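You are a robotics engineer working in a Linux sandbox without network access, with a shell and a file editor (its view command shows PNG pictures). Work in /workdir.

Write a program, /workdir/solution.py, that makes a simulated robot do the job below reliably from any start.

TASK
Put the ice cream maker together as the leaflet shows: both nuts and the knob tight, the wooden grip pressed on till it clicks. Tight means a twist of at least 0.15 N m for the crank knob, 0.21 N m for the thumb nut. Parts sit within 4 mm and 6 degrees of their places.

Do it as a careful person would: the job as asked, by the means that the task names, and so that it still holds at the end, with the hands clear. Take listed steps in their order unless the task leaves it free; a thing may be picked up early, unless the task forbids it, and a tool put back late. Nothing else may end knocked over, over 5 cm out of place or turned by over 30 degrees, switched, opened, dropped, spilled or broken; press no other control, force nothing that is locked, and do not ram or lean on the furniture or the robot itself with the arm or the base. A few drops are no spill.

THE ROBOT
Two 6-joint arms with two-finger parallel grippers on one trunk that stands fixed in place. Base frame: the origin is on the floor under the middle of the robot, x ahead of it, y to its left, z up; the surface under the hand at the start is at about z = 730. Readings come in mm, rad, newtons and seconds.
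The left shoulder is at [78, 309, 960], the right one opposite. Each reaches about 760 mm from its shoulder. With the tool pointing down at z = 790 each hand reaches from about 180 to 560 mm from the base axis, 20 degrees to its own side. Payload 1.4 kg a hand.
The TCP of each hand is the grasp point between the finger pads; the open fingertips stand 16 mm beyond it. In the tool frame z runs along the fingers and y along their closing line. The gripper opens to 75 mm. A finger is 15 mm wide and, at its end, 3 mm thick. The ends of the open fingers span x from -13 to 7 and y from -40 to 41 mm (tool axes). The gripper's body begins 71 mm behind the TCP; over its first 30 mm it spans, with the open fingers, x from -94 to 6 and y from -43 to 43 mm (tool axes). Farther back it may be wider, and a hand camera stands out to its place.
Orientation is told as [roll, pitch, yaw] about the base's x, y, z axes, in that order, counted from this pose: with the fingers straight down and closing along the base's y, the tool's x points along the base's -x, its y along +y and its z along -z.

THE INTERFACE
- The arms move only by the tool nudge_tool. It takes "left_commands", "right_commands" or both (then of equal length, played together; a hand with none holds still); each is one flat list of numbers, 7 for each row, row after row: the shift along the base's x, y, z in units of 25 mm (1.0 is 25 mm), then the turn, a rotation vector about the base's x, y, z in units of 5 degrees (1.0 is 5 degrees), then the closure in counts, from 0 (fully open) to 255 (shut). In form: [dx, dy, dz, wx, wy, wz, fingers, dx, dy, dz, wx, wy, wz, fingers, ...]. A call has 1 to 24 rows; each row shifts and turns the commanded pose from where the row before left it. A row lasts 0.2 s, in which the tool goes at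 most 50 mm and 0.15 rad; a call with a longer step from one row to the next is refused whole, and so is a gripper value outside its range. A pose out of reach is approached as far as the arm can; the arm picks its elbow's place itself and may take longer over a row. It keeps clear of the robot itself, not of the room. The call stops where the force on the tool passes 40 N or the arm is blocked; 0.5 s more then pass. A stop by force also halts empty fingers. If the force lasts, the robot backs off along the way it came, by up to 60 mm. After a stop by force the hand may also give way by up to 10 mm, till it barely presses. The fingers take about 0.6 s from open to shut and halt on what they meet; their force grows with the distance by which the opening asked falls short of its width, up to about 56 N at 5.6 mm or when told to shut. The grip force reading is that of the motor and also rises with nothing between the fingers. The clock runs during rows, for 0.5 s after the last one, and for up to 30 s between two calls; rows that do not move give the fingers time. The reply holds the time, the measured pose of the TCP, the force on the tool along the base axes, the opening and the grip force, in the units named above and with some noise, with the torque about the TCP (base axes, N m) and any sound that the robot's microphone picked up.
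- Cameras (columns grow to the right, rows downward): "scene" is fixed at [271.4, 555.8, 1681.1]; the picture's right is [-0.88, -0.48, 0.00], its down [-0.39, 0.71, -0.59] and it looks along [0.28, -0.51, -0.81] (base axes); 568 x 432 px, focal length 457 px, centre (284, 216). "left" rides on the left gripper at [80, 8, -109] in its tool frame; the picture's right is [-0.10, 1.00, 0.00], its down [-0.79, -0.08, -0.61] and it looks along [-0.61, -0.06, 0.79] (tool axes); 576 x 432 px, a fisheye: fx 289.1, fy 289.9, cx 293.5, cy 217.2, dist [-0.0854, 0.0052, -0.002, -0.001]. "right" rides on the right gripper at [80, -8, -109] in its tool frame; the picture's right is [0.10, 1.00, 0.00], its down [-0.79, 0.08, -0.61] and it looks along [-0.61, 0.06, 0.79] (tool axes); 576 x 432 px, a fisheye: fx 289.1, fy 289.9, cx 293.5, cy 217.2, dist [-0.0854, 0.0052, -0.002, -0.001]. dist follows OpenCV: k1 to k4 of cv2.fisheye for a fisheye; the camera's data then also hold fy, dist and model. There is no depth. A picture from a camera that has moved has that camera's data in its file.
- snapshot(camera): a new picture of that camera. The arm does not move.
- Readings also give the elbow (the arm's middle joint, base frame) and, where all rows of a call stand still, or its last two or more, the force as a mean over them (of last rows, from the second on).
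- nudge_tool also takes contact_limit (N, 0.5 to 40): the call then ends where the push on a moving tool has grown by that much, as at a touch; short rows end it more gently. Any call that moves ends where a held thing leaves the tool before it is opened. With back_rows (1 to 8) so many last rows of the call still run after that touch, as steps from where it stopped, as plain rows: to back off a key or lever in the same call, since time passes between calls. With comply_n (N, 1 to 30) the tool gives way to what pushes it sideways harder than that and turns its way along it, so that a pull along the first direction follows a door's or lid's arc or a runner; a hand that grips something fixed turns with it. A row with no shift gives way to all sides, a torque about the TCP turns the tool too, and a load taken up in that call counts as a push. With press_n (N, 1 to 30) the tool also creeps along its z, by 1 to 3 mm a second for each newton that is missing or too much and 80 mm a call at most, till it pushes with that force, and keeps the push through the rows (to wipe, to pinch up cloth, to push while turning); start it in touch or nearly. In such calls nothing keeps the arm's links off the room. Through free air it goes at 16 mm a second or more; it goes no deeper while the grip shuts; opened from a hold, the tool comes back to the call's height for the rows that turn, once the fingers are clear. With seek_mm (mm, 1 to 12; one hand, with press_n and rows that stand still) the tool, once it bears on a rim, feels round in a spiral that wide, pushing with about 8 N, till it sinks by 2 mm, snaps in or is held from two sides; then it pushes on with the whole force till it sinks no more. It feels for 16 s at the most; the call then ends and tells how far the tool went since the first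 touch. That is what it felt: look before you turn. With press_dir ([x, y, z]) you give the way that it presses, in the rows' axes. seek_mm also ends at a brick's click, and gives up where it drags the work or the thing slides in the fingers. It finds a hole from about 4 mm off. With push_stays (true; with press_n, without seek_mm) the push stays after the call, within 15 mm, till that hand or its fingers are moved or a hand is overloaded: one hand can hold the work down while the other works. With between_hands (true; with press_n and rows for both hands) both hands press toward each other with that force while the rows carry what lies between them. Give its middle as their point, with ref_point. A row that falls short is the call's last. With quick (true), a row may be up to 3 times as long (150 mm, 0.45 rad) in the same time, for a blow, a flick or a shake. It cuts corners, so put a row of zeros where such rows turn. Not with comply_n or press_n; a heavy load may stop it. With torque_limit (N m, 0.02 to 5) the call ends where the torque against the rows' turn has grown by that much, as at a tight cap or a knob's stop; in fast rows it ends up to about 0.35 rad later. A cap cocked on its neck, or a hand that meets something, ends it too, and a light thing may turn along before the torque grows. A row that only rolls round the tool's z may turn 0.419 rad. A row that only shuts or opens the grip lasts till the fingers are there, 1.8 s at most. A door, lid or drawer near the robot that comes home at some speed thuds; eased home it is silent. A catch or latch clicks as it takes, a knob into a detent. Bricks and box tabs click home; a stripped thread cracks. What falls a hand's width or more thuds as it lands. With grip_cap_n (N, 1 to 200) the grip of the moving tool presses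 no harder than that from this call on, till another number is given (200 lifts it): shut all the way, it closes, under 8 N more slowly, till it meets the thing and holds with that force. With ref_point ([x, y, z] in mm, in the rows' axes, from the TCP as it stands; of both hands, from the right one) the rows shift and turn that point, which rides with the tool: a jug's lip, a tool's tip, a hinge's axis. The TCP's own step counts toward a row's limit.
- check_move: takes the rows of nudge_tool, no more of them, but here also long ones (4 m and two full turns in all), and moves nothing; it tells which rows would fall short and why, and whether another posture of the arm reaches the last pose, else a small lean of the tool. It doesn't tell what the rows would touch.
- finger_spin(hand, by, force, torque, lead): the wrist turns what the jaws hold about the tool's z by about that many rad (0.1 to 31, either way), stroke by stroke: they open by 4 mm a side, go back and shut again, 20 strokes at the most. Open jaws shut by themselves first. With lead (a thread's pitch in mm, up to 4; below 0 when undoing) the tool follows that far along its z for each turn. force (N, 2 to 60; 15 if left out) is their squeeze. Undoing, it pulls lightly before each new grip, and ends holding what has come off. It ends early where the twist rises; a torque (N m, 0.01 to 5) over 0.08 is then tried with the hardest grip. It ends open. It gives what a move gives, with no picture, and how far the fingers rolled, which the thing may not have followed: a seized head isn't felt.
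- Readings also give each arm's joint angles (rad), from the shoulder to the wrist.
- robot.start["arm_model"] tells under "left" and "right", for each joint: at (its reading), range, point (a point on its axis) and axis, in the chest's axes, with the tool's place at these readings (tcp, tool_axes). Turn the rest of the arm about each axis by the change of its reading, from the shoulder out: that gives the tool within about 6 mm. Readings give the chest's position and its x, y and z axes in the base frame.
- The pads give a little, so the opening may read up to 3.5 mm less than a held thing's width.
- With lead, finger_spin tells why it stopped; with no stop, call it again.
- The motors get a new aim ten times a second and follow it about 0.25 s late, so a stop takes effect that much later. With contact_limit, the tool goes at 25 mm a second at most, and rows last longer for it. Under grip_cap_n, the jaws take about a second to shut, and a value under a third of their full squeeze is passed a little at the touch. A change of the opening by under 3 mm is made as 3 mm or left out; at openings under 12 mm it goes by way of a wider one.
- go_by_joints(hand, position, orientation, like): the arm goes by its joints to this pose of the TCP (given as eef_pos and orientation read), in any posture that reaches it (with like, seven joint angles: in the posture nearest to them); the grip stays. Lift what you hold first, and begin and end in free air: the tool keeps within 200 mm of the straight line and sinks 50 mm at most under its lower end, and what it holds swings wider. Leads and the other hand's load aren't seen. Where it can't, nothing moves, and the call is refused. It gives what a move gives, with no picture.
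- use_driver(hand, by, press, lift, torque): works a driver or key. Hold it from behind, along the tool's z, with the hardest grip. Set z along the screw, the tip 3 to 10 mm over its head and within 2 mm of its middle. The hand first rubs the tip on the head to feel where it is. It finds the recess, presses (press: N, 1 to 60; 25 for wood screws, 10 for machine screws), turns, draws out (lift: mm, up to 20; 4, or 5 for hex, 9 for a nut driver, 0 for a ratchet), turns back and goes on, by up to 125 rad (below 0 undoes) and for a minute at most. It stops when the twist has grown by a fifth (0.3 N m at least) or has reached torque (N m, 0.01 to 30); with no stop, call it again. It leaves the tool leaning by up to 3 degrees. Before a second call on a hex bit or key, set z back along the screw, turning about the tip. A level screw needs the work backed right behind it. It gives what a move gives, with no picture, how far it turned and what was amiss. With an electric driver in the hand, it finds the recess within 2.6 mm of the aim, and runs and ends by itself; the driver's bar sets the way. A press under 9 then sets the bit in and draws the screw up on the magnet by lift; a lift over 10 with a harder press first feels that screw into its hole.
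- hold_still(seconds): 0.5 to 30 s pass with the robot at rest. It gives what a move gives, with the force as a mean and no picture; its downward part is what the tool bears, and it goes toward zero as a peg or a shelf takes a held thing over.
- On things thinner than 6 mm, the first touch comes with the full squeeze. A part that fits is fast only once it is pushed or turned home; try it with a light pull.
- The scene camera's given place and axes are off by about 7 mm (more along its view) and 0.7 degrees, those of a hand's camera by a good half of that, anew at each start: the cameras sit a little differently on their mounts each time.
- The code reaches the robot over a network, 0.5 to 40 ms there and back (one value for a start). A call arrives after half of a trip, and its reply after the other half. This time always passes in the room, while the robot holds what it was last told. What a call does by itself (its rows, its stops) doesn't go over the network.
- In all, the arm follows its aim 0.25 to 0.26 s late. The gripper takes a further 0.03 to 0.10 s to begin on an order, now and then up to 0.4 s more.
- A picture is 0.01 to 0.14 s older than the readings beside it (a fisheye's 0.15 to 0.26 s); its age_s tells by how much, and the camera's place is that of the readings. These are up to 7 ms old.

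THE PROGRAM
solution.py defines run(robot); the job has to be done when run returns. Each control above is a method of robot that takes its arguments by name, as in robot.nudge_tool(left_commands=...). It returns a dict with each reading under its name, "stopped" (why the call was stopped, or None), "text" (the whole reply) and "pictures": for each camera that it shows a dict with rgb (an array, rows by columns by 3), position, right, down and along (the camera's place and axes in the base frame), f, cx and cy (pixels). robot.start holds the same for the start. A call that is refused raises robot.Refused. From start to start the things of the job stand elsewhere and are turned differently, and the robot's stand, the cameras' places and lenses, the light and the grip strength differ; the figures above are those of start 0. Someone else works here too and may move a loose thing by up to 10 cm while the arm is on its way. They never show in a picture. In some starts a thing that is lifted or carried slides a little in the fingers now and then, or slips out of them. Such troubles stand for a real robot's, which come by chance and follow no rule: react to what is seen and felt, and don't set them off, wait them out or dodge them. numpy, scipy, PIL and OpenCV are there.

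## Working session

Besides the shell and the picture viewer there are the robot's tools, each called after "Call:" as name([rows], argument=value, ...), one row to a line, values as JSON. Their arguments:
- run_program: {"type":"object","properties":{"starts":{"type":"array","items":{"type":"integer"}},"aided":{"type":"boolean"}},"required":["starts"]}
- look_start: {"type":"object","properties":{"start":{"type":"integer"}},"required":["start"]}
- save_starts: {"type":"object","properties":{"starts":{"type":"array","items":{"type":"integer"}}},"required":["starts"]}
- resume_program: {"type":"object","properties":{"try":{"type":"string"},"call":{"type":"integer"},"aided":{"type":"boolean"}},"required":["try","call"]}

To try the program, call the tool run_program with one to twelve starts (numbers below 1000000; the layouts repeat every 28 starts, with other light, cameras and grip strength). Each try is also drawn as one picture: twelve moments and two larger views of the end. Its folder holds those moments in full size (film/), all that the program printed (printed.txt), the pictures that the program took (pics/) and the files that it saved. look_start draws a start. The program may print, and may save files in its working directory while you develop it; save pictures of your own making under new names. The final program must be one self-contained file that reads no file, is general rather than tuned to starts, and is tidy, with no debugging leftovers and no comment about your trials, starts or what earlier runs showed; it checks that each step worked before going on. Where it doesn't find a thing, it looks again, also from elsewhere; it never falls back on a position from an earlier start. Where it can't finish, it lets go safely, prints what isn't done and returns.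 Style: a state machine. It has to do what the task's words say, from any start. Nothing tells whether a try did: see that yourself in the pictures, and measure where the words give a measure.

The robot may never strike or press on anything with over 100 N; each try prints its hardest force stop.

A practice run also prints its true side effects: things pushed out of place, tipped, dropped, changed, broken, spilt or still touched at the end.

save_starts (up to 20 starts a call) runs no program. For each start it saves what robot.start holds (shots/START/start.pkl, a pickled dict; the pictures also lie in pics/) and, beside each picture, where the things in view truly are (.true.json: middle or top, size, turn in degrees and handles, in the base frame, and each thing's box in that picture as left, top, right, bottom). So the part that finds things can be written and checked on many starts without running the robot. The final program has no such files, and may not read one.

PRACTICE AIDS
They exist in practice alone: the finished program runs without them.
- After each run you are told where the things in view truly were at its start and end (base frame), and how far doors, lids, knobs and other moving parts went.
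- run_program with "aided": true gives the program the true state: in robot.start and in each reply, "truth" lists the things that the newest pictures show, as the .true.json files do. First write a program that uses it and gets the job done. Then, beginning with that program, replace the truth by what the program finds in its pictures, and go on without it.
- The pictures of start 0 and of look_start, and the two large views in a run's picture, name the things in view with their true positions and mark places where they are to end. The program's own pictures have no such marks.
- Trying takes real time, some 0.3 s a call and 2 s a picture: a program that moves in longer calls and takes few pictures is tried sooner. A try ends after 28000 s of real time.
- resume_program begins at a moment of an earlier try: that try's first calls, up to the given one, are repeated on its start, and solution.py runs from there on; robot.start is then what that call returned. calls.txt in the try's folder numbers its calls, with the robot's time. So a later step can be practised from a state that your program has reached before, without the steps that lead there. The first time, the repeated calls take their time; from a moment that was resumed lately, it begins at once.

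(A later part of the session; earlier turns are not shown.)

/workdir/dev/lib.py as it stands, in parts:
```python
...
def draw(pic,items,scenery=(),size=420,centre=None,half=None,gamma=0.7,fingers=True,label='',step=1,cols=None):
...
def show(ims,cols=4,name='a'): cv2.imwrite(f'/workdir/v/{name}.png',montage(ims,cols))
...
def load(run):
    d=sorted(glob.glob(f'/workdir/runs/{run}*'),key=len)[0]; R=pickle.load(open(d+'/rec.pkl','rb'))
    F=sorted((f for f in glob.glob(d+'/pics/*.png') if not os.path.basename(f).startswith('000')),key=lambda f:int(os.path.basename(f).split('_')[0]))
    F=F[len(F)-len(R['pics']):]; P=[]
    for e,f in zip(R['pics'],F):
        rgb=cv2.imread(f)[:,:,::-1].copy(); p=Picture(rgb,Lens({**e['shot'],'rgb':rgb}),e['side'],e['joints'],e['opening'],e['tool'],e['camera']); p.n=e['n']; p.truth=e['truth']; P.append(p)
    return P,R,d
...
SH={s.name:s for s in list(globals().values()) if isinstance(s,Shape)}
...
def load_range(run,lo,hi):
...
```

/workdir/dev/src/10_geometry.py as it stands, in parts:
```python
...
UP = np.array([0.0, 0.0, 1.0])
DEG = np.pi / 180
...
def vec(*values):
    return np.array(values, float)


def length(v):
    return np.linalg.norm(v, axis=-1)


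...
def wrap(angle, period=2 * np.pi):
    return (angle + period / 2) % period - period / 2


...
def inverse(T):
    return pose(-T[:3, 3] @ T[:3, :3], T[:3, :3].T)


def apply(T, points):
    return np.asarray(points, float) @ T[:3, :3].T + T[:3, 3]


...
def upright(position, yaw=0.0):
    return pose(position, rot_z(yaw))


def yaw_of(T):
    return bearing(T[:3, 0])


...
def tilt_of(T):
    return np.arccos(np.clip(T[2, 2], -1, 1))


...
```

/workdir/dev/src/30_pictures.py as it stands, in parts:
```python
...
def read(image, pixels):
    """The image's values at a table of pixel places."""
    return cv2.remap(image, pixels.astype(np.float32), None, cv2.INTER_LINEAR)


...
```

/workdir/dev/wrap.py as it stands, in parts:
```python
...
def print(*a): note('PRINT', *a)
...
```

```bash
cd /workdir && cat > /tmp/a.py <<'E'
exec(open('dev/lib.py').read())
P=load_range('052_start26',260,1010); D={p.n:p for p in P}
def rel(p,name,mine):
    tr=[t for t in p.truth if t['name']==name]; tub=[t for t in p.truth if t['name']=='wooden tub']
    if not tr or not tub: return
    T=upright((*tub[0]['centre'][:2],730),tub[0]['yaw']*DEG)
    t=min(tr,key=lambda t:length(vec(*t['centre'])-T[:3,3]-200*UP))
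    F={f[0]:f[2] for f in p.e['fits']}
    if 'tub' not in F or mine not in F: return
    B=inverse(F['tub'])@F[mine]
    print(p.n,'true',(apply(inverse(T),t['centre'])-(0,0,{'top frame':14,'thumb nut':7}[name])).round(1),round(wrap(t['yaw']-tub[0]['yaw'],180),1),t.get('tilt'),'bel',B[:3,3].round(1),round(wrap(yaw_of(B)/DEG,180),1),round(tilt_of(B)/DEG,1),'tub',F['tub'][:3,3].round(1),round(yaw_of(F['tub'])/DEG,1),(F['tub'][:3,2]/DEG)[:2].round(1),tub[0]['centre'],tub[0]['yaw'])
for p in P[:200]:
    if p.n<750:
        if p.n<400 or p.n>660: rel(p,'top frame','top frame')
    elif p.n<880: rel(p,'thumb nut','thumb nut')
def fits(p): 
    F={f[0]:f[2] for f in p.e['fits']}; tub=F['tub']; T0=[T for a,_,_,T in p.e['parts'] if a=='tub'][0]
    return [(SH[a].mesh,tub@inverse(T0)@T) for a,_,c,T in p.e['parts'] if a=='tub' or c==0]+[(SH[a].mesh,F[a]) for a,_,c,T in p.e['parts'] if c in('left','right') and a in F]
show([draw(D[n],f,size=620,centre=vec(288,216),half=260) for n in (341,843) for f in ([],fits(D[n]))],2)
E
python3 /tmp/a.py
```

```text
281 true [ -5.4 -15.3 237. ] -1.0 2 bel [  7.   15.9 237.3] -0.7 1.9 tub [361.3 143.  731.4] -117.6 [-0.  -0.2] [366.0, 139.0, 831.0] 62.0
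285 true [  1.7   5.4 245. ] 0.0 1 bel [ -0.   -5.5 245.3] 0.1 0.2 tub [361.1 142.4 730.8] -117.6 [ 0.1 -0. ] [366.0, 139.0, 831.0] 62.0
294 true [  0.3   5.8 240. ] 0.0 1 bel [  0.5  -5.4 240.5] 0.2 0.5 tub [361.2 142.7 730.5] -117.6 [ 0.1 -0.1] [366.0, 139.0, 831.0] 62.0
304 true [  2.1   4.5 236. ] 0.0 1 bel [ -1.   -4.2 236. ] -0.1 0.2 tub [360.4 143.  730.5] -117.6 [ 0.1 -0. ] [366.0, 139.0, 831.0] 62.0
313 true [ -1.5   4.9 232. ] 0.0 1 bel [  3.   -4.5 232.7] 0.0 0.4 tub [361.3 142.8 730.6] -117.6 [ 0.  -0.1] [366.0, 139.0, 831.0] 62.0
324 true [  3.1   2.8 222. ] 0.0 0 bel [ -2.2  -2.  222.7] 0.1 0.2 tub [361.3 142.7 730.6] -117.6 [ 0.  -0.1] [366.0, 139.0, 831.0] 62.0
332 true [ -1.9   5.8 223. ] 0.0 1 bel [  2.5  -5.4 223.9] -0.1 0.3 tub [361.5 142.7 730.8] -117.6 [ 0.  -0.1] [366.0, 139.0, 831.0] 62.0
341 true [  3.5   4.1 223. ] 0.0 0 bel [ -2.6  -3.4 223. ] 0.1 0.2 tub [361.1 142.8 730.5] -117.6 [ 0.1 -0.1] [366.0, 139.0, 831.0] 62.0
351 true [ -2.8   3.1 222. ] 1.0 0 bel [  3.1  -2.7 222.8] 0.6 0.3 tub [361.  142.6 730.6] -117.6 [ 0.1 -0.1] [366.0, 139.0, 831.0] 62.0
360 true [ -4.2   5.7 223. ] 0.0 1 bel [  4.9  -5.2 223.3] -0.7 0.4 tub [361.9 142.7 731. ] -117.6 [ 0.  -0.2] [366.0, 139.0, 831.0] 62.0
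369 true [  1.3   1.8 225. ] 0.0 0 bel [ -0.5  -2.2 225. ] 0.1 0.0 tub [361.2 142.8 730.4] -117.6 [ 0.1 -0.1] [366.0, 139.0, 831.0] 62.0
378 true [  3.9   5.5 220. ] 1.0 1 bel [ -3.5  -4.9 220.9] 1.0 0.7 tub [360.9 142.8 730.8] -117.6 [ 0.1 -0.1] [366.0, 139.0, 831.0] 62.0
387 true [ -1.1   6.2 225. ] -1.0 1 bel [  1.2  -5.7 224.8] -1.3 0.3 tub [361.2 142.7 730.7] -117.6 [ 0.1 -0. ] [366.0, 139.0, 831.0] 62.0
394 true [ -3.3   6.2 225. ] 0.0 1 bel [  3.8  -5.7 225.1] 0.1 0.4 tub [361.5 143.  730.9] -117.6 [ 0.  -0.1] [366.0, 139.0, 831.0] 62.0
666 true [  4.9   1.5 224. ] 1.0 1 bel [ -3.8  -1.4 224.3] 0.6 0.2 tub [361.3 142.7 730.6] -117.6 [ 0.1 -0. ] [366.0, 139.0, 831.0] 62.0
674 true [ -0.2   6.7 225. ] 0.0 0 bel [  1.5  -6.1 225.1] -0.5 0.2 tub [361.3 142.5 730.7] -117.6 [ 0.1 -0. ] [366.0, 139.0, 831.0] 62.0
683 true [ -3.2   3.9 226. ] 0.0 0 bel [  4.2  -3.9 225.9] -0.0 0.3 tub [362.1 142.1 730.7] -117.6 [0. 0.] [366.0, 139.0, 831.0] 62.0
693 true [ -3.2   1.7 213. ] 2.0 0 bel [  3.6  -1.1 213.6] 1.2 0.2 tub [361.6 142.  730.6] -117.6 [ 0.1 -0.1] [366.0, 139.0, 831.0] 62.0
704 true [  1.7   3.2 204. ] -1.0 1 bel [ -1.2  -4.1 204.1] -1.4 1.1 tub [361.5 143.1 730.6] -117.5 [ 0.1 -0.3] [366.0, 139.0, 830.0] 62.0
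714 true [  4.4   2.3 203. ] 1.0 1 bel [ -3.4  -2.9 203. ] 0.2 0.7 tub [361.  143.4 730.7] -117.5 [ 0.2 -0.2] [366.0, 139.0, 830.0] 62.0
723 true [  1.8  -1.3 207. ] 1.0 1 bel [ -1.1   1.9 207.3] 0.7 1.0 tub [361.9 142.1 730.8] -117.6 [ 0. -0.] [366.0, 139.0, 830.0] 62.0
733 true [  4.9  -0.8 205. ] 0.0 1 bel [ -4.4   1.3 205.5] -0.6 0.3 tub [361.5 142.8 730.8] -117.6 [ 0.  -0.1] [366.0, 139.0, 830.0] 62.0
749 true [  0.4   1.4 181. ] 0.0 0 bel [  1.1  -2.6 182.3] 0.0 0.9 tub [361.5 144.  728.4] -117.6 [ 0.6 -0.5] [366.0, 139.0, 830.0] 62.0
767 true [-102.9   -0.3  219. ] 17.0 2 bel [103.8  -1.8 218.7] -33.9 0.8 tub [362.8 137.  730. ] -117.2 [0.1 0.2] [366.0, 139.0, 830.0] 62.0
770 true [-108.2   -3.2  208. ] 17.0 1 bel [109.   -0.1 208.3] -34.4 0.2 tub [361.3 138.  729.6] -116.8 [0.3 0.1] [366.0, 139.0, 830.0] 62.0
780 true [-110.5    1.3  206. ] 21.0 1 bel [111.   -4.4 205.8] -34.8 0.5 tub [362.8 137.5 729.9] -116.5 [0.1 0.2] [366.0, 139.0, 830.0] 62.0
788 true [-107.3   -2.7  204. ] 21.0 1 bel [108.   -0.3 204.4] -34.9 0.0 tub [362.8 137.5 730.3] -116.3 [0.1 0.3] [366.0, 139.0, 830.0] 62.0
796 true [-108.7   -2.3  202. ] 21.0 1 bel [109.3  -1.7 202.3] -35.1 0.3 tub [362.8 137.8 730.3] -116.0 [0.1 0.2] [366.0, 139.0, 830.0] 62.0
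804 true [-105.    -4.9  205. ] 21.0 1 bel [106.3   0.3 204.9] -35.2 0.3 tub [363.1 137.7 730.3] -115.9 [0.  0.2] [366.0, 139.0, 830.0] 62.0
814 true [-106.4   -2.2  205. ] 21.0 1 bel [107.8  -1.3 205.5] -35.4 0.1 tub [363.  137.5 730.1] -116.0 [0.  0.2] [366.0, 139.0, 830.0] 62.0
824 true [-108.7   -2.3  204. ] 22.0 1 bel [109.8  -1.1 204.3] -35.1 0.2 tub [363.3 137.7 730.2] -115.9 [-0.   0.2] [366.0, 139.0, 830.0] 62.0
833 true [-107.7   -6.3  206. ] 22.0 1 bel [108.8   2.  206.3] -35.6 0.2 tub [362.7 137.6 730.2] -115.5 [0.  0.3] [366.0, 139.0, 830.0] 62.0
843 true [-104.6   -3.5  204. ] 22.0 1 bel [105.8  -1.1 204.5] -35.5 0.4 tub [362.8 136.8 730.1] -115.8 [-0.1  0.3] [366.0, 139.0, 830.0] 62.0
851 true [-104.6   -3.5  203. ] 22.0 1 bel [105.6  -0.6 203.7] -35.6 0.4 tub [362.6 137.4 730.2] -115.6 [-0.   0.2] [366.0, 139.0, 830.0] 62.0
860 true [-106.8   -3.6  205. ] 22.0 1 bel [107.9  -0.4 205.7] -35.2 0.1 tub [363.2 138.1 730.3] -115.7 [-0.1  0.1] [366.0, 139.0, 830.0] 62.0
868 true [-110.8   -4.6  205. ] 22.0 1 bel [112.6   0.4 205.3] -35.5 0.4 tub [362.7 137.7 730.2] -115.7 [0.  0.2] [366.0, 139.0, 830.0] 62.0
878 true [-104.1   -6.6  204. ] 23.0 1 bel [105.5   2.2 204.6] -35.3 0.2 tub [363.  137.6 730.3] -115.7 [-0.1  0.2] [366.0, 139.0, 830.0] 62.0
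```

View /workdir/v/a.png

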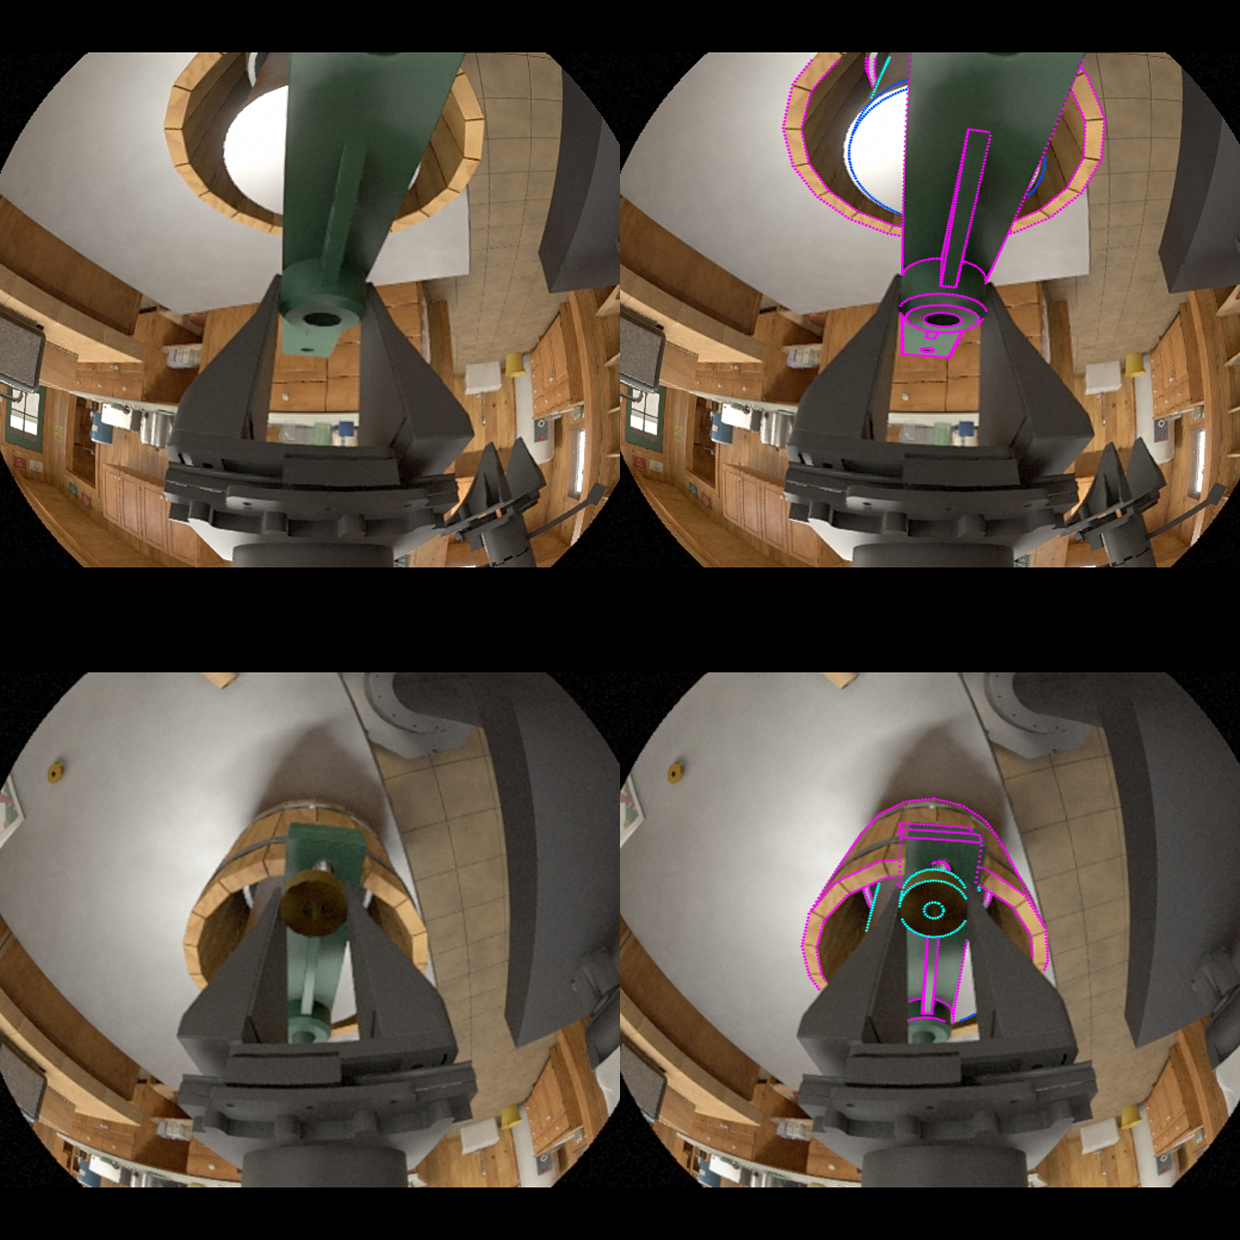

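```bash
cd /workdir && cat > dev/tries.py <<'E'
import glob,re,sys,collections
runs=[d for p in (sys.argv[1:] or ['044','050','052']) for d in sorted(glob.glob(f'/workdir/runs/{p}_*'))]
for d in runs:
    part=None; state=None; out=[]; cur=None
    for l in open(d+'/notes.txt'):
        m=re.match(r'\[(\d+) \d+s\] ?(.*)',l)
        if not m: continue
        t=m[2]
        if t.startswith('FETCH'): part=t.split(' lean')[0][6:].replace('thumb ','').replace('top ','').replace('wooden ','').rsplit(' ',1)[0]
        if re.match(r'[A-Z_]{4,}',t) and not t.startswith('PRINT'):
            if cur is not None: out.append(f'{part}:{cur}' if state=='INSERT' else ''); cur=None
            state=t.split()[0]
            if state=='INSERT': cur=-(part in('nut','knob'))
        if t.strip().startswith('lower') and cur is not None: cur+=1
    print(d.split('/')[-1],*out)
E
python3 dev/tries.py; cat > /tmp/a.py <<'E'
exec(open('dev/lib.py').read())
P=load_range('052_start26',760,850); D={p.n:p for p in P}
def fits(p): 
    F={f[0]:f[2] for f in p.e['fits']}; tub=F['tub']; T0=[T for a,_,_,T in p.e['parts'] if a=='tub'][0]
    return [(SH[a].mesh,tub@inverse(T0)@T) for a,_,c,T in p.e['parts'] if a=='tub' or c==0]+[(SH[a].mesh,F[a]) for a,_,c,T in p.e['parts'] if c in('left','right') and a in F]
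show([draw(D[n],f,size=620,centre=vec(288,190),half=115,gamma=0.6,step=2) for n in (767,843) for f in ([],fits(D[n]))],2)
E
python3 /tmp/a.py; cat dev/src/40_fitting.py dev/src/25_shapes.py
```

```text
044_start11 can:1 dasher:1 lid:1 frame:3 nut:1 nut:1 bushing:1 crank:1 knob:2 grip:1
044_start14 can:1 dasher:0 dasher:1 lid:1 frame:1 nut:1 nut:1 bushing:1 crank:1 knob:1 grip:1
044_start19 can:1 dasher:1 lid:1 frame:1 nut:5 nut:1 bushing:1 crank:1 knob:1 grip:1
044_start4 can:1 dasher:1 lid:1 frame:19 nut:1 nut:1 bushing:1 crank:1 knob:1 grip:1
044_start5 can:1 dasher:1 lid:0 lid:1 frame:4 nut:1 nut:1 bushing:1 crank:0
044_start9 can:1 dasher:1 lid:1 frame:1 nut:1 nut:1 bushing:1 crank:3 knob:2 grip:2
050_start12 can:1 dasher:1 lid:1 frame:1 nut:1 nut:3 bushing:1 crank:2 knob:1 grip:2
050_start13 can:1 dasher:1 lid:1 frame:1 nut:2 nut:1 bushing:1 crank:2 knob:1 grip:1
050_start15 can:1 dasher:1 lid:1 frame:1 nut:1 nut:1 bushing:1 crank:24 crank:1 knob:2 grip:1
050_start16 can:1 dasher:1 lid:1 frame:5 nut:5 nut:1 bushing:1 crank:2 knob:1 grip:1
050_start17 can:1 dasher:1 lid:1 frame:1 nut:1 nut:1 bushing:1 crank:1 knob:3 knob:2 grip:4
050_start18 can:1 dasher:1 lid:1 frame:3 nut:1 nut:1 bushing:1 crank:1 knob:2 grip:1
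052_start20 can:1 dasher:1 lid:1 frame:0 frame:0 frame:7 nut:1 nut:1 bushing:0 bushing:1 crank:0 crank:2 knob:2 grip:4
052_start21 can:1 dasher:1 lid:1 frame:1 nut:1 nut:1 bushing:1 crank:1 knob:1 grip:1
052_start23 can:1 dasher:1 lid:1 frame:1 nut:1 nut:3 bushing:1 crank:1 knob:1 grip:1
052_start24 can:1 dasher:1 lid:1 frame:0 frame:1 nut:1 nut:1 bushing:1 crank:2 knob:7 grip:1
052_start26 can:1 dasher:1 lid:1 frame:24 frame:21 nut:24 nut:24
052_start27 can:1 dasher:1 lid:1 frame:1 nut:1 nut:1 bushing:1 crank:2 knob:1 grip:1


# ------------------------------------------------- fitting meshes to pictures

def spread(shift=0.0, rise=0.0, tilt=0.0, spin=0.0):
    """The covariance of a pose, from mm and degrees."""
    return np.diag((vec(shift, shift, rise, tilt * DEG, tilt * DEG, spin * DEG) + 1e-5) ** 2)


def play(T, pivot, shifts, turns):
    """The covariance of the pose T from mm along, and degrees about, the axes of the pose pivot."""
    axes, none = pivot[:3, :3], np.zeros((3, 3))
    root = np.block([[axes * shifts, skew(pivot[:3, 3] - T[:3, 3]) @ axes * turns * DEG],
                     [none, axes * turns * DEG]])
    return root @ root.T + spread()


@dataclass
class Fit:
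    pose: np.ndarray
    support: float = 0.0
    count: int = 0
    covariance: np.ndarray = None


class Trace:
    """The outline of a mesh in one picture, and how it moves with the mesh's pose."""

    def __init__(self, mesh, T, picture, scenery, most):
        self.picture = picture
        eye = apply(inverse(T), picture.eye)
        points, directions = mesh.outline(eye, 0.008, most)
        keep = ~mesh.hides(eye, points)
        points, directions = apply(T, points[keep]), directions[keep] @ T[:3, :3].T
        sight = points - picture.eye
        aside = 0.008 * length(sight)[:, None] * unit(np.cross(sight, directions))
        keep = picture.sees(np.vstack([points + aside, points - aside]), scenery).reshape(2, -1).all(0)
        self.points, directions = points[keep], directions[keep]
        self.pixels = picture.project(self.points)
        flow = np.stack([picture.project(self.points + 0.01 * axis) - self.pixels
                         for axis in np.eye(3)], -1) / 0.01
        self.normals = unit(np.einsum("nij,nj->ni", flow, directions))[:, ::-1] * (1, -1)
        self.flow = np.concatenate([flow, -flow @ skew(self.points - T[:3, 3])], -1)
        self.rates = np.einsum("ni,nij->nj", self.normals, self.flow)

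    def supports(self, changes, blur):
        """How well the outline lies on edges after each of these changes of the pose."""
        grain = cv2.GaussianBlur(self.picture.grain, (0, 0), blur)
        pixels = self.pixels + (changes @ self.flow.reshape(-1, 6).T).reshape(len(changes), -1, 2)
        return np.einsum("kni,ni->k", read(grain, pixels), doubled(self.normals))

    def peaks(self, reach):
        """The places of the edges across the outline, and their strengths."""
        steps = np.arange(-reach - 1, reach + 1.01, 0.5)
        across = self.pixels[:, None] + steps[:, None] * self.normals[:, None]
        along = self.normals[:, None, ::-1] * (1, -1)
        strips = [read(self.picture.tones, across + k * along) for k in (-1.2, 0, 1.2)]
        mean = sum(strips) / 3
        slope = length(mean[:, 2:] - mean[:, :-2])
        askew = length(strips[2] - strips[0])[:, 2:-2] / 2.4
        before, here, after = slope[:, :-2], slope[:, 1:-1], slope[:, 2:]
        places = steps[2:-2] + 0.25 * (after - before) / np.maximum(2 * here - before - after, 1e-6)
        peak = (here > before) & (here >= after)
        return np.where(peak, places, 99), peak * here ** 2 / (here ** 2 + 4.0 ** 2 + 6 * askew ** 2)


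def traces_of(mesh, T, pictures, scenery, most):
    traces = [Trace(mesh, T, picture, [*scenery, *picture.hand(but=mesh)], most)
              for picture in pictures]
    return [trace for trace in traces if len(trace.pixels) > 3]


def refine(mesh, prior, T, doubt, pictures, scenery, reaches=(4, 2.5, 2)):
    """Draws the mesh's outline onto the nearest edges, from the pose T on."""
    stiffness, result = np.linalg.inv(doubt), Fit(prior, covariance=doubt)
    for reach in reaches:
        traces = traces_of(mesh, T, pictures, scenery, 700)
        if not traces:
            break
        places, strengths = map(np.vstack, zip(*[trace.peaks(reach) for trace in traces]))
        rates, rows = np.vstack([trace.rates for trace in traces]), np.arange(len(places))
        gone, change = np.concatenate(difference(T, prior)), np.zeros(6)
        for width in np.geomspace(reach / 2, max(reach / 4, 0.6), 6):
            misses = places - (rates @ change)[:, None]
            likely = strengths * np.exp(-0.5 * (misses / width) ** 2)
            best = likely.argmax(1)
            weighted = rates.T * likely[rows, best]
            information = stiffness + weighted @ rates
            change = np.linalg.solve(information, weighted @ places[rows, best] - stiffness @ gone)
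        T = moved(T, change[:3], change[3:])
        result = Fit(T, likely.max(1).mean(), len(rows), np.linalg.inv(information))
    return result


def fit(mesh, prior, doubt, pictures, scenery=()):
    """The pose near the prior, within the covariance doubt, that suits the pictures best."""
    traces = traces_of(mesh, prior, pictures, scenery, 250)
    if not traces:
        return Fit(prior, covariance=doubt)
    draws = np.random.default_rng(0).normal(size=(1000, 6)) @ np.linalg.cholesky(doubt).T
    changes = draws * np.linspace(0, 1.6, 1000)[:, None]
    for blur, share in ((2.2, 0.3), (1.5, 0.12)):
        best = np.argsort(-sum(trace.supports(changes, blur) for trace in traces))[:20]
        changes = np.vstack([changes[best], changes[best].repeat(25, 0) + share * draws[:500]])
    scores = sum(trace.supports(changes, 1.0) for trace in traces)
    rates = np.vstack([trace.rates for trace in traces])
    results = []
    while len(results) < 3 and np.isfinite(scores.max()):
        change = changes[scores.argmax()]
        start = moved(prior, change[:3], change[3:])
        results.append(refine(mesh, prior, start, doubt, pictures, scenery))
        scores[np.abs((changes - change) @ rates.T).mean(1) < 2] = -np.inf
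    return max(results, key=lambda result: result.support)


# ------------------------------------------------------------------ shapes

FINGER_SECTIONS = [(15.7, -5.8, 0, 2.85), (-10.7, -29.5, 0.9, 7.45),
                   (-49.2, -62, 3.25, 23.4), (-66, -90, 4, 23.5)]
PALM = Mesh(box((-94, 7), (-62, 62), (-80, -58)), box((-72, -14), (-30, 30), (-150, -80)))


@lru_cache(None)
def fingers(opening):
    return Mesh(*[loft([rectangle((back, 6), side * (opening / 2 + vec(inner, outer)), z)
                        for z, back, inner, outer in FINGER_SECTIONS]) for side in (1, -1)])


def ring(*profile, **options):
    return lathe(*profile, hollow=True, **options)


def square(half, z):
    return rectangle((-half, half), (-half, half), z)


@dataclass(eq=False)
class Shape:
    """A kind of part, with its underside at z = 0.

    It looks the same after a turn by period, or after any turn if that is 0.
    It is searched for by its outline at the height level, and by its tint
    against the table: redness, blueness and brightness. On the table it lies
    in the pose rest, or after a fall at one of the pairs of tilt and roll in falls.
    """
    name: str
    mesh: Mesh
    period: float
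    level: float
    tint: tuple
    rest: np.ndarray = field(default_factory=pose)
    falls: tuple = ()

    @cached_property
    def middle(self):
        return (self.mesh.vertices.min(0) + self.mesh.vertices.max(0)) / 2

    @cached_property
    def stances(self):
        """The shape in each of the ways that it can lie, the usual one first."""
        return [self, *[self.turned(rot_y(tilt * DEG) @ rot_z(roll * DEG)) for tilt, roll in self.falls]]

    def turned(self, rotation):
        """The shape as it touches the table when so turned."""
        level = -((self.mesh.vertices - self.middle) @ rotation[2]).min()
        return replace(self, rest=pose(level * UP, rotation) @ pose(-self.middle), level=level,
                       period=self.period if rotation[2, 2] < -0.99 else 2 * np.pi)


STUD_X, CRANK_PIN_X = 108.0, 72.3

TUB = Shape("tub", Mesh(
    ring((85.1, 0), (95, 149.3), (83.2, 149.3), (73.8, 11.2), (73.8, 0), sides=18, phase=0),
    ring((66.4, 11.2), (66.4, 33.2), (61, 33.2), (51.1, 19), (51.1, 11.2), sides=24),
    lathe((74, 0), (74, 11), sides=18, phase=0),
    *around(2, loft([rectangle((93.6, x), (-17.35, 17.35), z)
                     for x, z in ((100.6, 128.4), (100.6, 171.7), (123.8, 171.7), (123.8, 180))]),
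            lathe((4, 180), (4, 199.8), (2.8, 201), sides=16, x=STUD_X))), np.pi, 180, (-0.3, -0.15, -0.6))
CAN = Shape("can", Mesh(lathe((50, 0), (50, 145), (47.9, 145), (47.9, 2))), 0, 145, (0, 0, -0.5), falls=[(90, 0)])
DASHER = Shape("dasher", Mesh(
    lathe((9.6, 0), (9.6, 14.3), (6.8, 14.3), (6.8, 202.4), sides=20),
    loft([square(4.4, 202.4), square(4.4, 211.8), square(3.2, 215)]),
    lathe((2.7, 215), (2.7, 224), sides=12),
    *around(4, box((6, 44.1), (-2.6, 2.6), (0, 5.3)), box((6, 44.1), (-2.6, 2.6), (105.2, 110.1))),
    *around(2, box((32.6, 44.1), (-2.55, 2.55), (5.3, 105.2)),
            box((-1.2, 1.2), (20.1, 29.85), (5.3, 105.2)))), np.pi, 110, (0, 0, -0.3),
    falls=[(90, 45), (90, -45)])
LID = Shape("lid", Mesh(ring((54, 0), (54, 11.8), (16, 11.8), (16, 28), (7.5, 28), (7.5, 0))),
            0, 13, (0, 0, 0))
FRAME = Shape("top frame", Mesh(
    ring((17.9, 9.4), (17.9, 24.5), (15, 27.7), (7.7, 27.7), (7.7, 9.4), sides=24),
    box((-123.9, 123.9), (-17.9, 17.9), (0, 9.4)),
    *around(2, loft([rectangle((17.5, x), (-2.8, 2.8), z) for x, z in ((80, 9.4), (17.6, 21.3))]),
            lathe((4.8, 9.3), (4.8, 9.5), sides=16, x=STUD_X))), np.pi, 9, (-0.35, -0.15, -0.6))
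NUT = Shape("thumb nut", Mesh(ring((7.9, 0), (7.9, 5.2), (13.86, 5.2), (13.86, 14), (3.9, 14), (3.9, 0),
                                   sides=24)), 0, 13, (0.2, -0.7, -0.3), falls=[(90, 0), (179.9, 0)])
BUSHING = Shape("bushing", Mesh(ring((15.04, 0), (15.04, 8.9), (7.2, 8.9), (7.2, 0), sides=24)),
                0, 9, (0, -0.05, 0.3), falls=[(90, 0)])
CRANK = Shape("crank", Mesh(
    loft([square(11.45, 0), square(11.45, 11), square(4.8, 11), square(4.8, 0)], hollow=True),
    box((11.45, 81.6), (-7.5, 7.5), (0, 8.7)),
    lathe((3.9, 8.7), (3.9, 34.2), (2.6, 35.5), sides=12, x=CRANK_PIN_X)), 2 * np.pi, 9, (0.65, 0, -0.8),
    falls=[(90, 86.8), (90, -86.8)])
KNOB = Shape("knob", Mesh(lathe((11.8, 0), (11.8, 14), (7.9, 19), sides=24)), 0, 13, (0, 0, -1.3),
             falls=[(90, 0), (128, 0), (179.9, 0)])
GRIP = Shape("wooden grip", Mesh(lathe((4.5, 28), (4.5, 0), (11, 0), (11, 28), (13, 40), (11, 49), (6.5, 52),
                                       sides=24)), 2 * np.pi, 13, (0.2, -0.3, -0.1),
             pose((-26, 0, 11), rot_y(87 * DEG)))
TABLE_TOP = Shape("table", Mesh(box((-347, 347), (-598, 598), (-1, 0))), np.pi, 0, (0, 0, 0))
```

View /workdir/v/a.png

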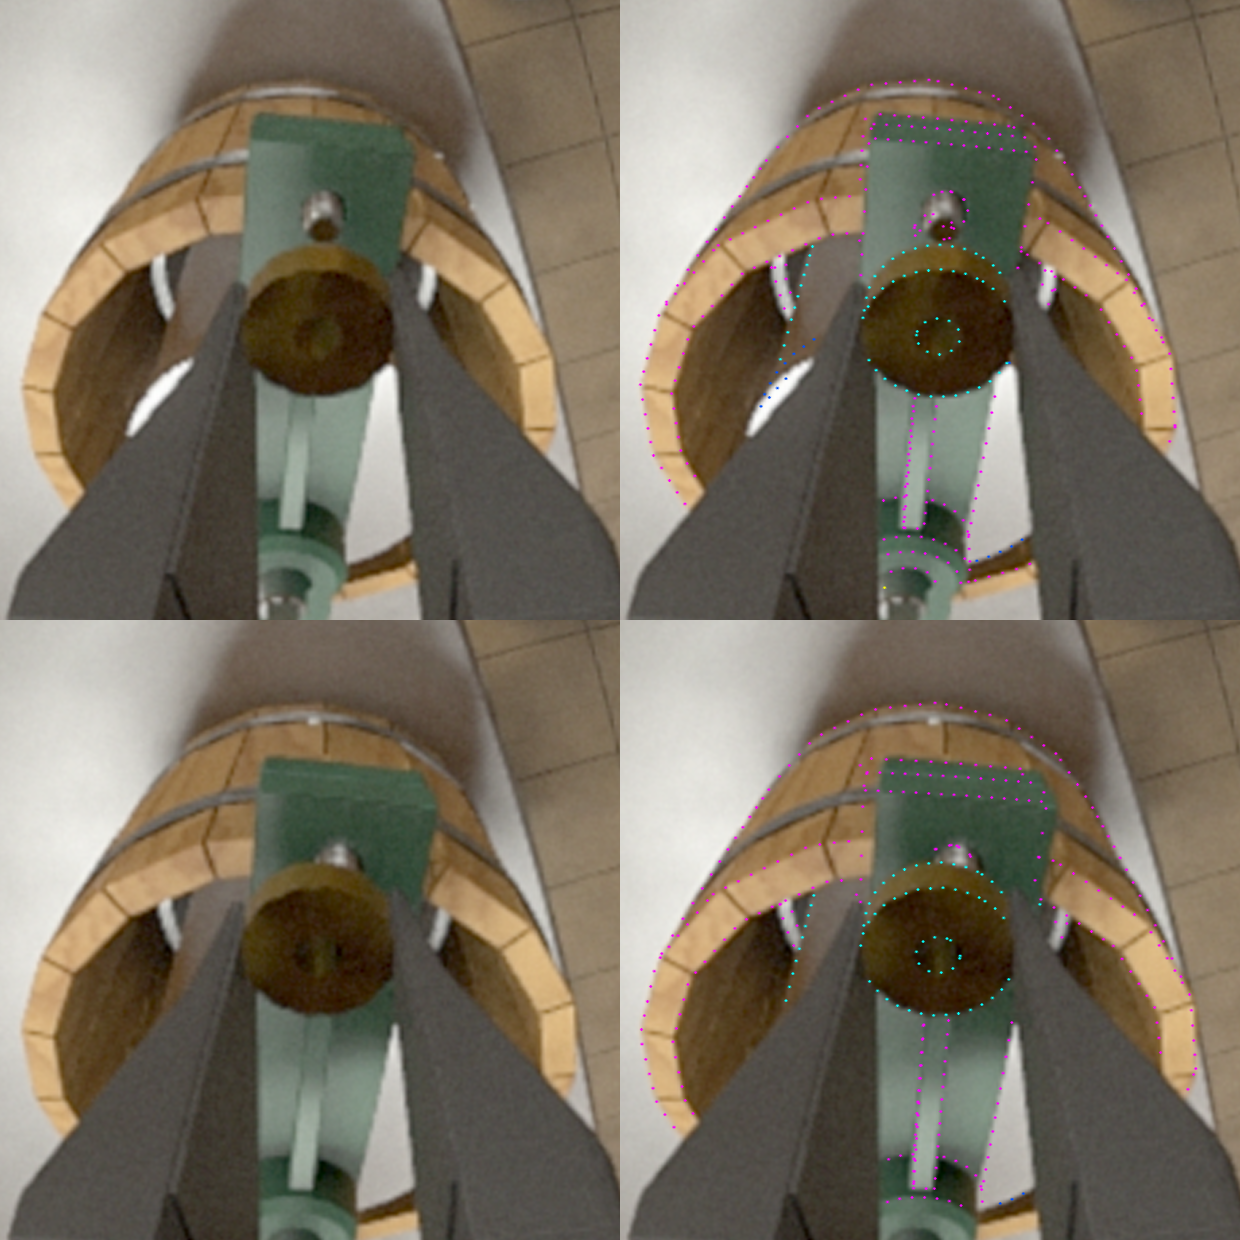

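```bash
cd /workdir && cat > /tmp/a.py <<'E'
exec(open('dev/lib.py').read())
R=pickle.load(open('runs/052_start26/rec.pkl','rb'))
for n,name,kw,e in R['log']:
    if (984<=n<=996 or 1790<=n<=1798) and 'left_eef_pos' in e:
        r=np.reshape(kw.get('left_commands',[0]*7),(-1,7))
        print(n,name,len(r),(r[:,:3].sum(0)*25).round(1),(r[:,3:6].sum(0)*5).round(1),round(r[-1,6]),e['left_eef_pos'],e['left_ft_force'],e['left_gripper_width'])
E
python3 /tmp/a.py; grep -n "def sag" -A16 dev/src/10_geometry.py; grep -n "PRINT\|TEXT\|  at " runs/052_start20/notes.txt runs/052_start24/notes.txt | cut -c1-200
```

```text
984 nudge_tool 3 [-2.5  2.6 -6.4] [ 1.1  1.6 -0.2] 255 [313.2, 40.8, 951.5] [-1.0, -0.1, 0.4] 26.4
985 nudge_tool 4 [ 1.5 -2.1 -8.7] [-0.  -0.6 -0.4] 255 [313.5, 39.6, 947.5] [-0.8, 0.0, 2.4] 26.4
986 nudge_tool 3 [ 0.7 -1.4  7.2] [-1.1 -0.9  0.1] 255 [313.7, 39.7, 948.0] [2.1, -1.6, 2.6] 26.4
987 nudge_tool 4 [ -2.4   5.4 -10. ] [2. 1. 0.] 255 [313.8, 40.1, 947.4] [0.6, -0.9, 5.6] 26.4
988 nudge_tool 4 [ 1.1 -6.1 12.5] [-1.2  0.4  0.4] 255 [312.3, 40.0, 950.2] [-2.6, 2.1, -2.5] 26.4
989 nudge_tool 3 [-0.1  1.7 -0.4] [-0.2 -0.2 -0.2] 255 [313.2, 40.3, 950.6] [-0.2, -0.7, 0.7] 26.4
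990 nudge_tool 3 [1.  0.3 0.3] [-0.1 -0.1  0.2] 255 [314.1, 39.7, 950.8] [1.0, -1.3, 1.4] 26.4
991 nudge_tool 3 [ 0.8 -0.2 11.1] [-0.5 -0.5 -0. ] 255 [312.8, 41.3, 953.8] [-1.9, 0.6, -1.3] 26.4
992 nudge_tool 3 [-1.3  1.3 -7.9] [0.7 0.8 0. ] 255 [312.9, 41.7, 953.5] [-0.1, 0.4, -0.9] 26.4
993 nudge_tool 2 [0. 0. 0.] [0. 0. 0.] 104 [313.1, 41.5, 953.6] [-0.3, -0.6, -0.3] 44.4
994 nudge_tool 5 [ 1.   0.8 42.5] [0.4 0.6 0.1] 104 [314.3, 43.3, 996.1] [-3.2, 1.5, -2.0] 44.4
995 nudge_tool 2 [0. 0. 0.] [0. 0. 0.] 0 [314.6, 43.0, 996.5] [0.5, -0.5, -0.2] 75.0
996 nudge_tool 1 [0 0 0] [0 0 0] 0 [314.6, 43.0, 996.5] [0.4, -0.3, -0.4] 75.0
1790 nudge_tool 4 [ -0.5  -0.8 -12.8] [ 0.5  0.6 -0.2] 255 [318.9, 41.4, 949.0] [1.1, 0.0, 4.1] 26.4
1791 nudge_tool 4 [-2.5  5.1 -9.8] [ 1.9  1.  -0. ] 255 [318.9, 41.7, 948.5] [1.1, 0.5, 7.9] 26.4
1792 nudge_tool 4 [ 3.  -5.4 20. ] [-2.1 -0.6  0.7] 255 [316.9, 42.4, 950.5] [-1.7, 1.9, -1.8] 26.4
1793 nudge_tool 3 [-0.8  2.6 -2.8] [ 0.1  0.  -0.1] 255 [318.2, 43.4, 950.5] [0.2, -1.0, 0.0] 26.4
1794 nudge_tool 3 [1.3 1.  0.1] [-0.1 -0.1  0.2] 255 [318.4, 43.7, 950.3] [-0.4, -0.3, -0.3] 26.4
1795 nudge_tool 3 [ 0.3  0.4 10.5] [-0.2 -0.3  0.1] 255 [316.8, 45.0, 953.6] [-1.5, 0.2, -0.8] 26.4
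1796 nudge_tool 3 [-1.7  1.2 -7.4] [0.6 0.7 0. ] 255 [317.0, 45.0, 953.3] [0.8, -1.5, -0.9] 26.4
1797 nudge_tool 2 [0. 0. 0.] [0. 0. 0.] 104 [317.0, 45.1, 953.3] [0.2, -0.6, -0.1] 44.4
1798 nudge_tool 5 [ 0.8  0.7 42.3] [ 0.5  0.6 -0. ] 104 [316.6, 46.9, 995.3] [-3.1, 1.9, -2.4] 44.4
225:def sag(side, q, lag=np.zeros(6)):
226-    """How far the links stand from the motors by flex and by the gears' play."""
227-    T, points, axes = chain(side, q)
228-    centres = np.array([points[1], *(points[1:4] + points[2:5]) / 2, points[4],
229-                        apply(T, (-44, 0, -100))])
230-    weights = 9.81e-3 * vec(0, 1.2, 1.0, 0.4, 0.35, 0.7)
231-    carried = np.cumsum(weights[::-1])[::-1]
232-    lever = np.cumsum((weights[:, None] * centres)[::-1], 0)[::-1] - carried[:, None] * points
233-    torque = lever[:, 0] * axes[:, 1] - lever[:, 1] * axes[:, 0]
234-    loaded = np.tanh(torque / 0.05)
235-    return DEG * (vec(0, 0.04, 0, 0.37, 0.7, 0) * torque + vec(0, 0, 0, 0.15, 0.11, 0) * loaded
236-                  + vec(0.16, 0, 0, 0.14, 0.08, 0.07) * np.tanh(lag / 0.003) * (1 - loaded ** 2))
237-
238-
239-def nominal_mount(side):
240-    """The hand camera's pose in the tool frame: x right, y down, z along."""
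241-    along = unit(vec(-0.6082, -0.0597 * side, 0.7914))
runs/052_start20/notes.txt:5:[67 104s]   at fetch:2424 take:1989 see_loose:1786
runs/052_start20/notes.txt:6:[67 104s] PRINT Setback: the can is not where it was.
runs/052_start20/notes.txt:10:[131 183s] PRINT lost can (array([301., 114., 805.]), 1) true ([292.0, 110.0, 802.0], 0) ([299.0, 368.0, 744.0], 0)
runs/052_start20/notes.txt:13:[146 222s] PRINT lost can (array([304., 109., 801.]), 0) true ([292.0, 110.0, 802.0], 0) ([299.0, 368.0, 744.0], 0)
runs/052_start20/notes.txt:19:[158 245s]   at put_down:2428 put_down:2024 travel:1878 swing:994 send:977
runs/052_start20/notes.txt:20:[158 245s] PRINT Setback: the left arm did not get through (stopped in row 6 (left hand): the held thing left the tool; the commanded pose is now the measured one).
runs/052_start20/notes.txt:24:[225 328s] PRINT lost can (array([247.,  95., 805.]), 1) true ([239.0, 89.0, 802.0], 0) ([299.0, 368.0, 744.0], 0)
runs/052_start20/notes.txt:27:[241 382s] PRINT lost can (array([250.,  87., 802.]), 0) true ([239.0, 89.0, 802.0], 0) ([299.0, 368.0, 744.0], 0) ([267.0, 77.0, 802.0], 0)
runs/052_start20/notes.txt:108:[480 725s]   at insert:2439 insert:2085 sight:2072 see_seat:1850 see_assembly:1838
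runs/052_start20/notes.txt:109:[480 725s] PRINT Setback: the tub is not where it was.
runs/052_start20/notes.txt:118:[562 834s] PRINT lost tub (array([325., 161., 829.]), 0) true ([315.0, 160.0, 831.0], 0)
runs/052_start20/notes.txt:130:[586 874s]   at insert:2439 insert:2086 settle:1024 glide:1010 aims_along:1003 motors_for:959
runs/052_start20/notes.txt:131:[586 874s] PRINT Setback: a pose is out of the right arm's reach.
runs/052_start20/notes.txt:312:[1099 1745s]   at insert:2439 insert:2086 settle:1024 glide:1010 aims_along:1003 motors_for:959
runs/052_start20/notes.txt:313:[1099 1745s] PRINT Setback: a pose is out of the right arm's reach.
runs/052_start20/notes.txt:347:[1180 1872s]   at insert:2439 insert:2086 settle:1024 glide:1010 aims_along:1003 motors_for:959
runs/052_start20/notes.txt:348:[1180 1872s] PRINT Setback: a pose is out of the right arm's reach.
runs/052_start20/notes.txt:467:[1499 2417s]   TEXT heard: snap
runs/052_start24/notes.txt:82:[315 455s]   at insert:2439 insert:2086 settle:1024 glide:1010 aims_along:1003 motors_for:959
runs/052_start24/notes.txt:83:[315 455s] PRINT Setback: a pose is out of the right arm's reach.
runs/052_start24/notes.txt:109:[380 557s]   at fetch:2424 take:1989 see_loose:1786
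runs/052_start24/notes.txt:110:[380 557s] PRINT Setback: the thumb nut is not where it was.
runs/052_start24/notes.txt:114:[445 637s] PRINT lost thumb nut (array([ 406., -280.,  733.]), 0) true ([375.0, -207.0, 737.0], 0) ([421.0, -277.0, 737.0], 0)
runs/052_start24/notes.txt:117:[461 669s] PRINT lost thumb nut (array([ 405., -280.,  736.]), 0) true ([375.0, -207.0, 737.0], 0) ([421.0, -277.0, 737.0], 0)
runs/052_start24/notes.txt:385:[1227 2015s]   TEXT heard: snap
```

```bash
cd /workdir && cat > /tmp/a.py <<'E'
exec(open('dev/lib.py').read())
import re
for d in sorted(glob.glob('runs/044_*')+glob.glob('runs/050_*')+glob.glob('runs/052_*')):
    R=pickle.load(open(d+'/rec.pkl','rb')); L={l[0]:l for l in R['log']}; out=[]; state=None
    for l in open(d+'/notes.txt'):
        m=re.match(r'\[(\d+) \d+s\] ?(.*)',l)
        if not m: continue
        if re.match(r'[A-Z_]{4,}',m[2]) and not m[2].startswith('PRINT'): state=m[2].split()[0]
        if state=='INSERT' and m[2].strip().startswith('roll'):
            n=int(m[1]); _,name,kw,e=L[n+1]; h=[k[:-9] for k in kw if k.endswith('_commands')]
            if not h: continue
            h=h[0]; r=np.reshape(kw[h+'_commands'],(-1,7)); b=L[n][3]
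            out.append('c%.0f z%.1f F%.1f>%.1f'%(r[:,2].sum()*25,e[h+'_eef_pos'][2]-b[h+'_eef_pos'][2],b[h+'_ft_force'][2],e[h+'_ft_force'][2]))
    print(d[5:],*out,sep=' | ')
E
python3 /tmp/a.py
```

```text
044_start11 | c14 z0.6 F3.7>-9.1 | c15 z0.8 F1.6>-10.3 | c10 z0.3 F0.7>-4.3
044_start14 | c15 z0.5 F-0.4>-9.3 | c14 z0.5 F2.4>-7.7 | c11 z1.4 F4.3>-2.6
044_start19 | c15 z1.1 F3.8>-7.5 | c14 z0.7 F4.5>-6.3 | c8 z0.4 F4.2>-3.8
044_start4 | c15 z0.6 F1.2>-8.0 | c15 z0.8 F3.9>-7.6 | c10 z0.8 F3.2>-4.2
044_start5 | c15 z1.0 F3.4>-4.1 | c14 z0.7 F3.8>-8.1
044_start9 | c14 z0.7 F4.1>-7.5 | c14 z0.4 F2.4>-7.2 | c10 z1.9 F2.7>-3.3
050_start12 | c14 z0.8 F3.6>-7.7 | c15 z0.2 F4.0>-9.3 | c13 z1.1 F0.5>-2.0
050_start13 | c14 z0.9 F1.6>-7.0 | c14 z0.7 F4.4>-7.4 | c10 z0.7 F4.0>-5.4
050_start15 | c14 z0.7 F2.7>-6.9 | c13 z0.7 F2.1>-8.5
050_start16 | c13 z0.3 F1.5>-5.5 | c14 z0.7 F0.8>-7.5
050_start17 | c15 z0.4 F3.9>-8.7 | c14 z0.9 F1.5>-8.8 | c11 z2.4 F2.5>-5.4
050_start18 | c14 z0.9 F4.3>-7.2 | c14 z0.8 F4.2>-8.0 | c12 z0.6 F4.6>-2.6
052_start20 | c14 z0.8 F3.0>-9.4 | c14 z0.7 F3.2>-8.1 | c10 z2.7 F4.1>-4.1
052_start21 | c15 z0.7 F1.9>-8.6 | c14 z0.9 F3.7>-5.4 | c10 z0.6 F1.9>-4.6
052_start23 | c14 z0.8 F3.6>-7.7 | c14 z0.5 F2.9>-5.3 | c9 z2.3 F2.7>-4.0
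052_start24 | c14 z0.5 F1.1>-7.6 | c14 z0.3 F3.9>-6.1 | c9 z1.0 F1.4>-2.9
052_start26 | c11 z8.5 F-1.3>-1.4 | c-1 z-0.7 F-0.4>-0.4
052_start27 | c14 z0.8 F3.3>-7.7 | c15 z0.7 F3.8>-7.7 | c8 z0.7 F2.8>-4.6
```

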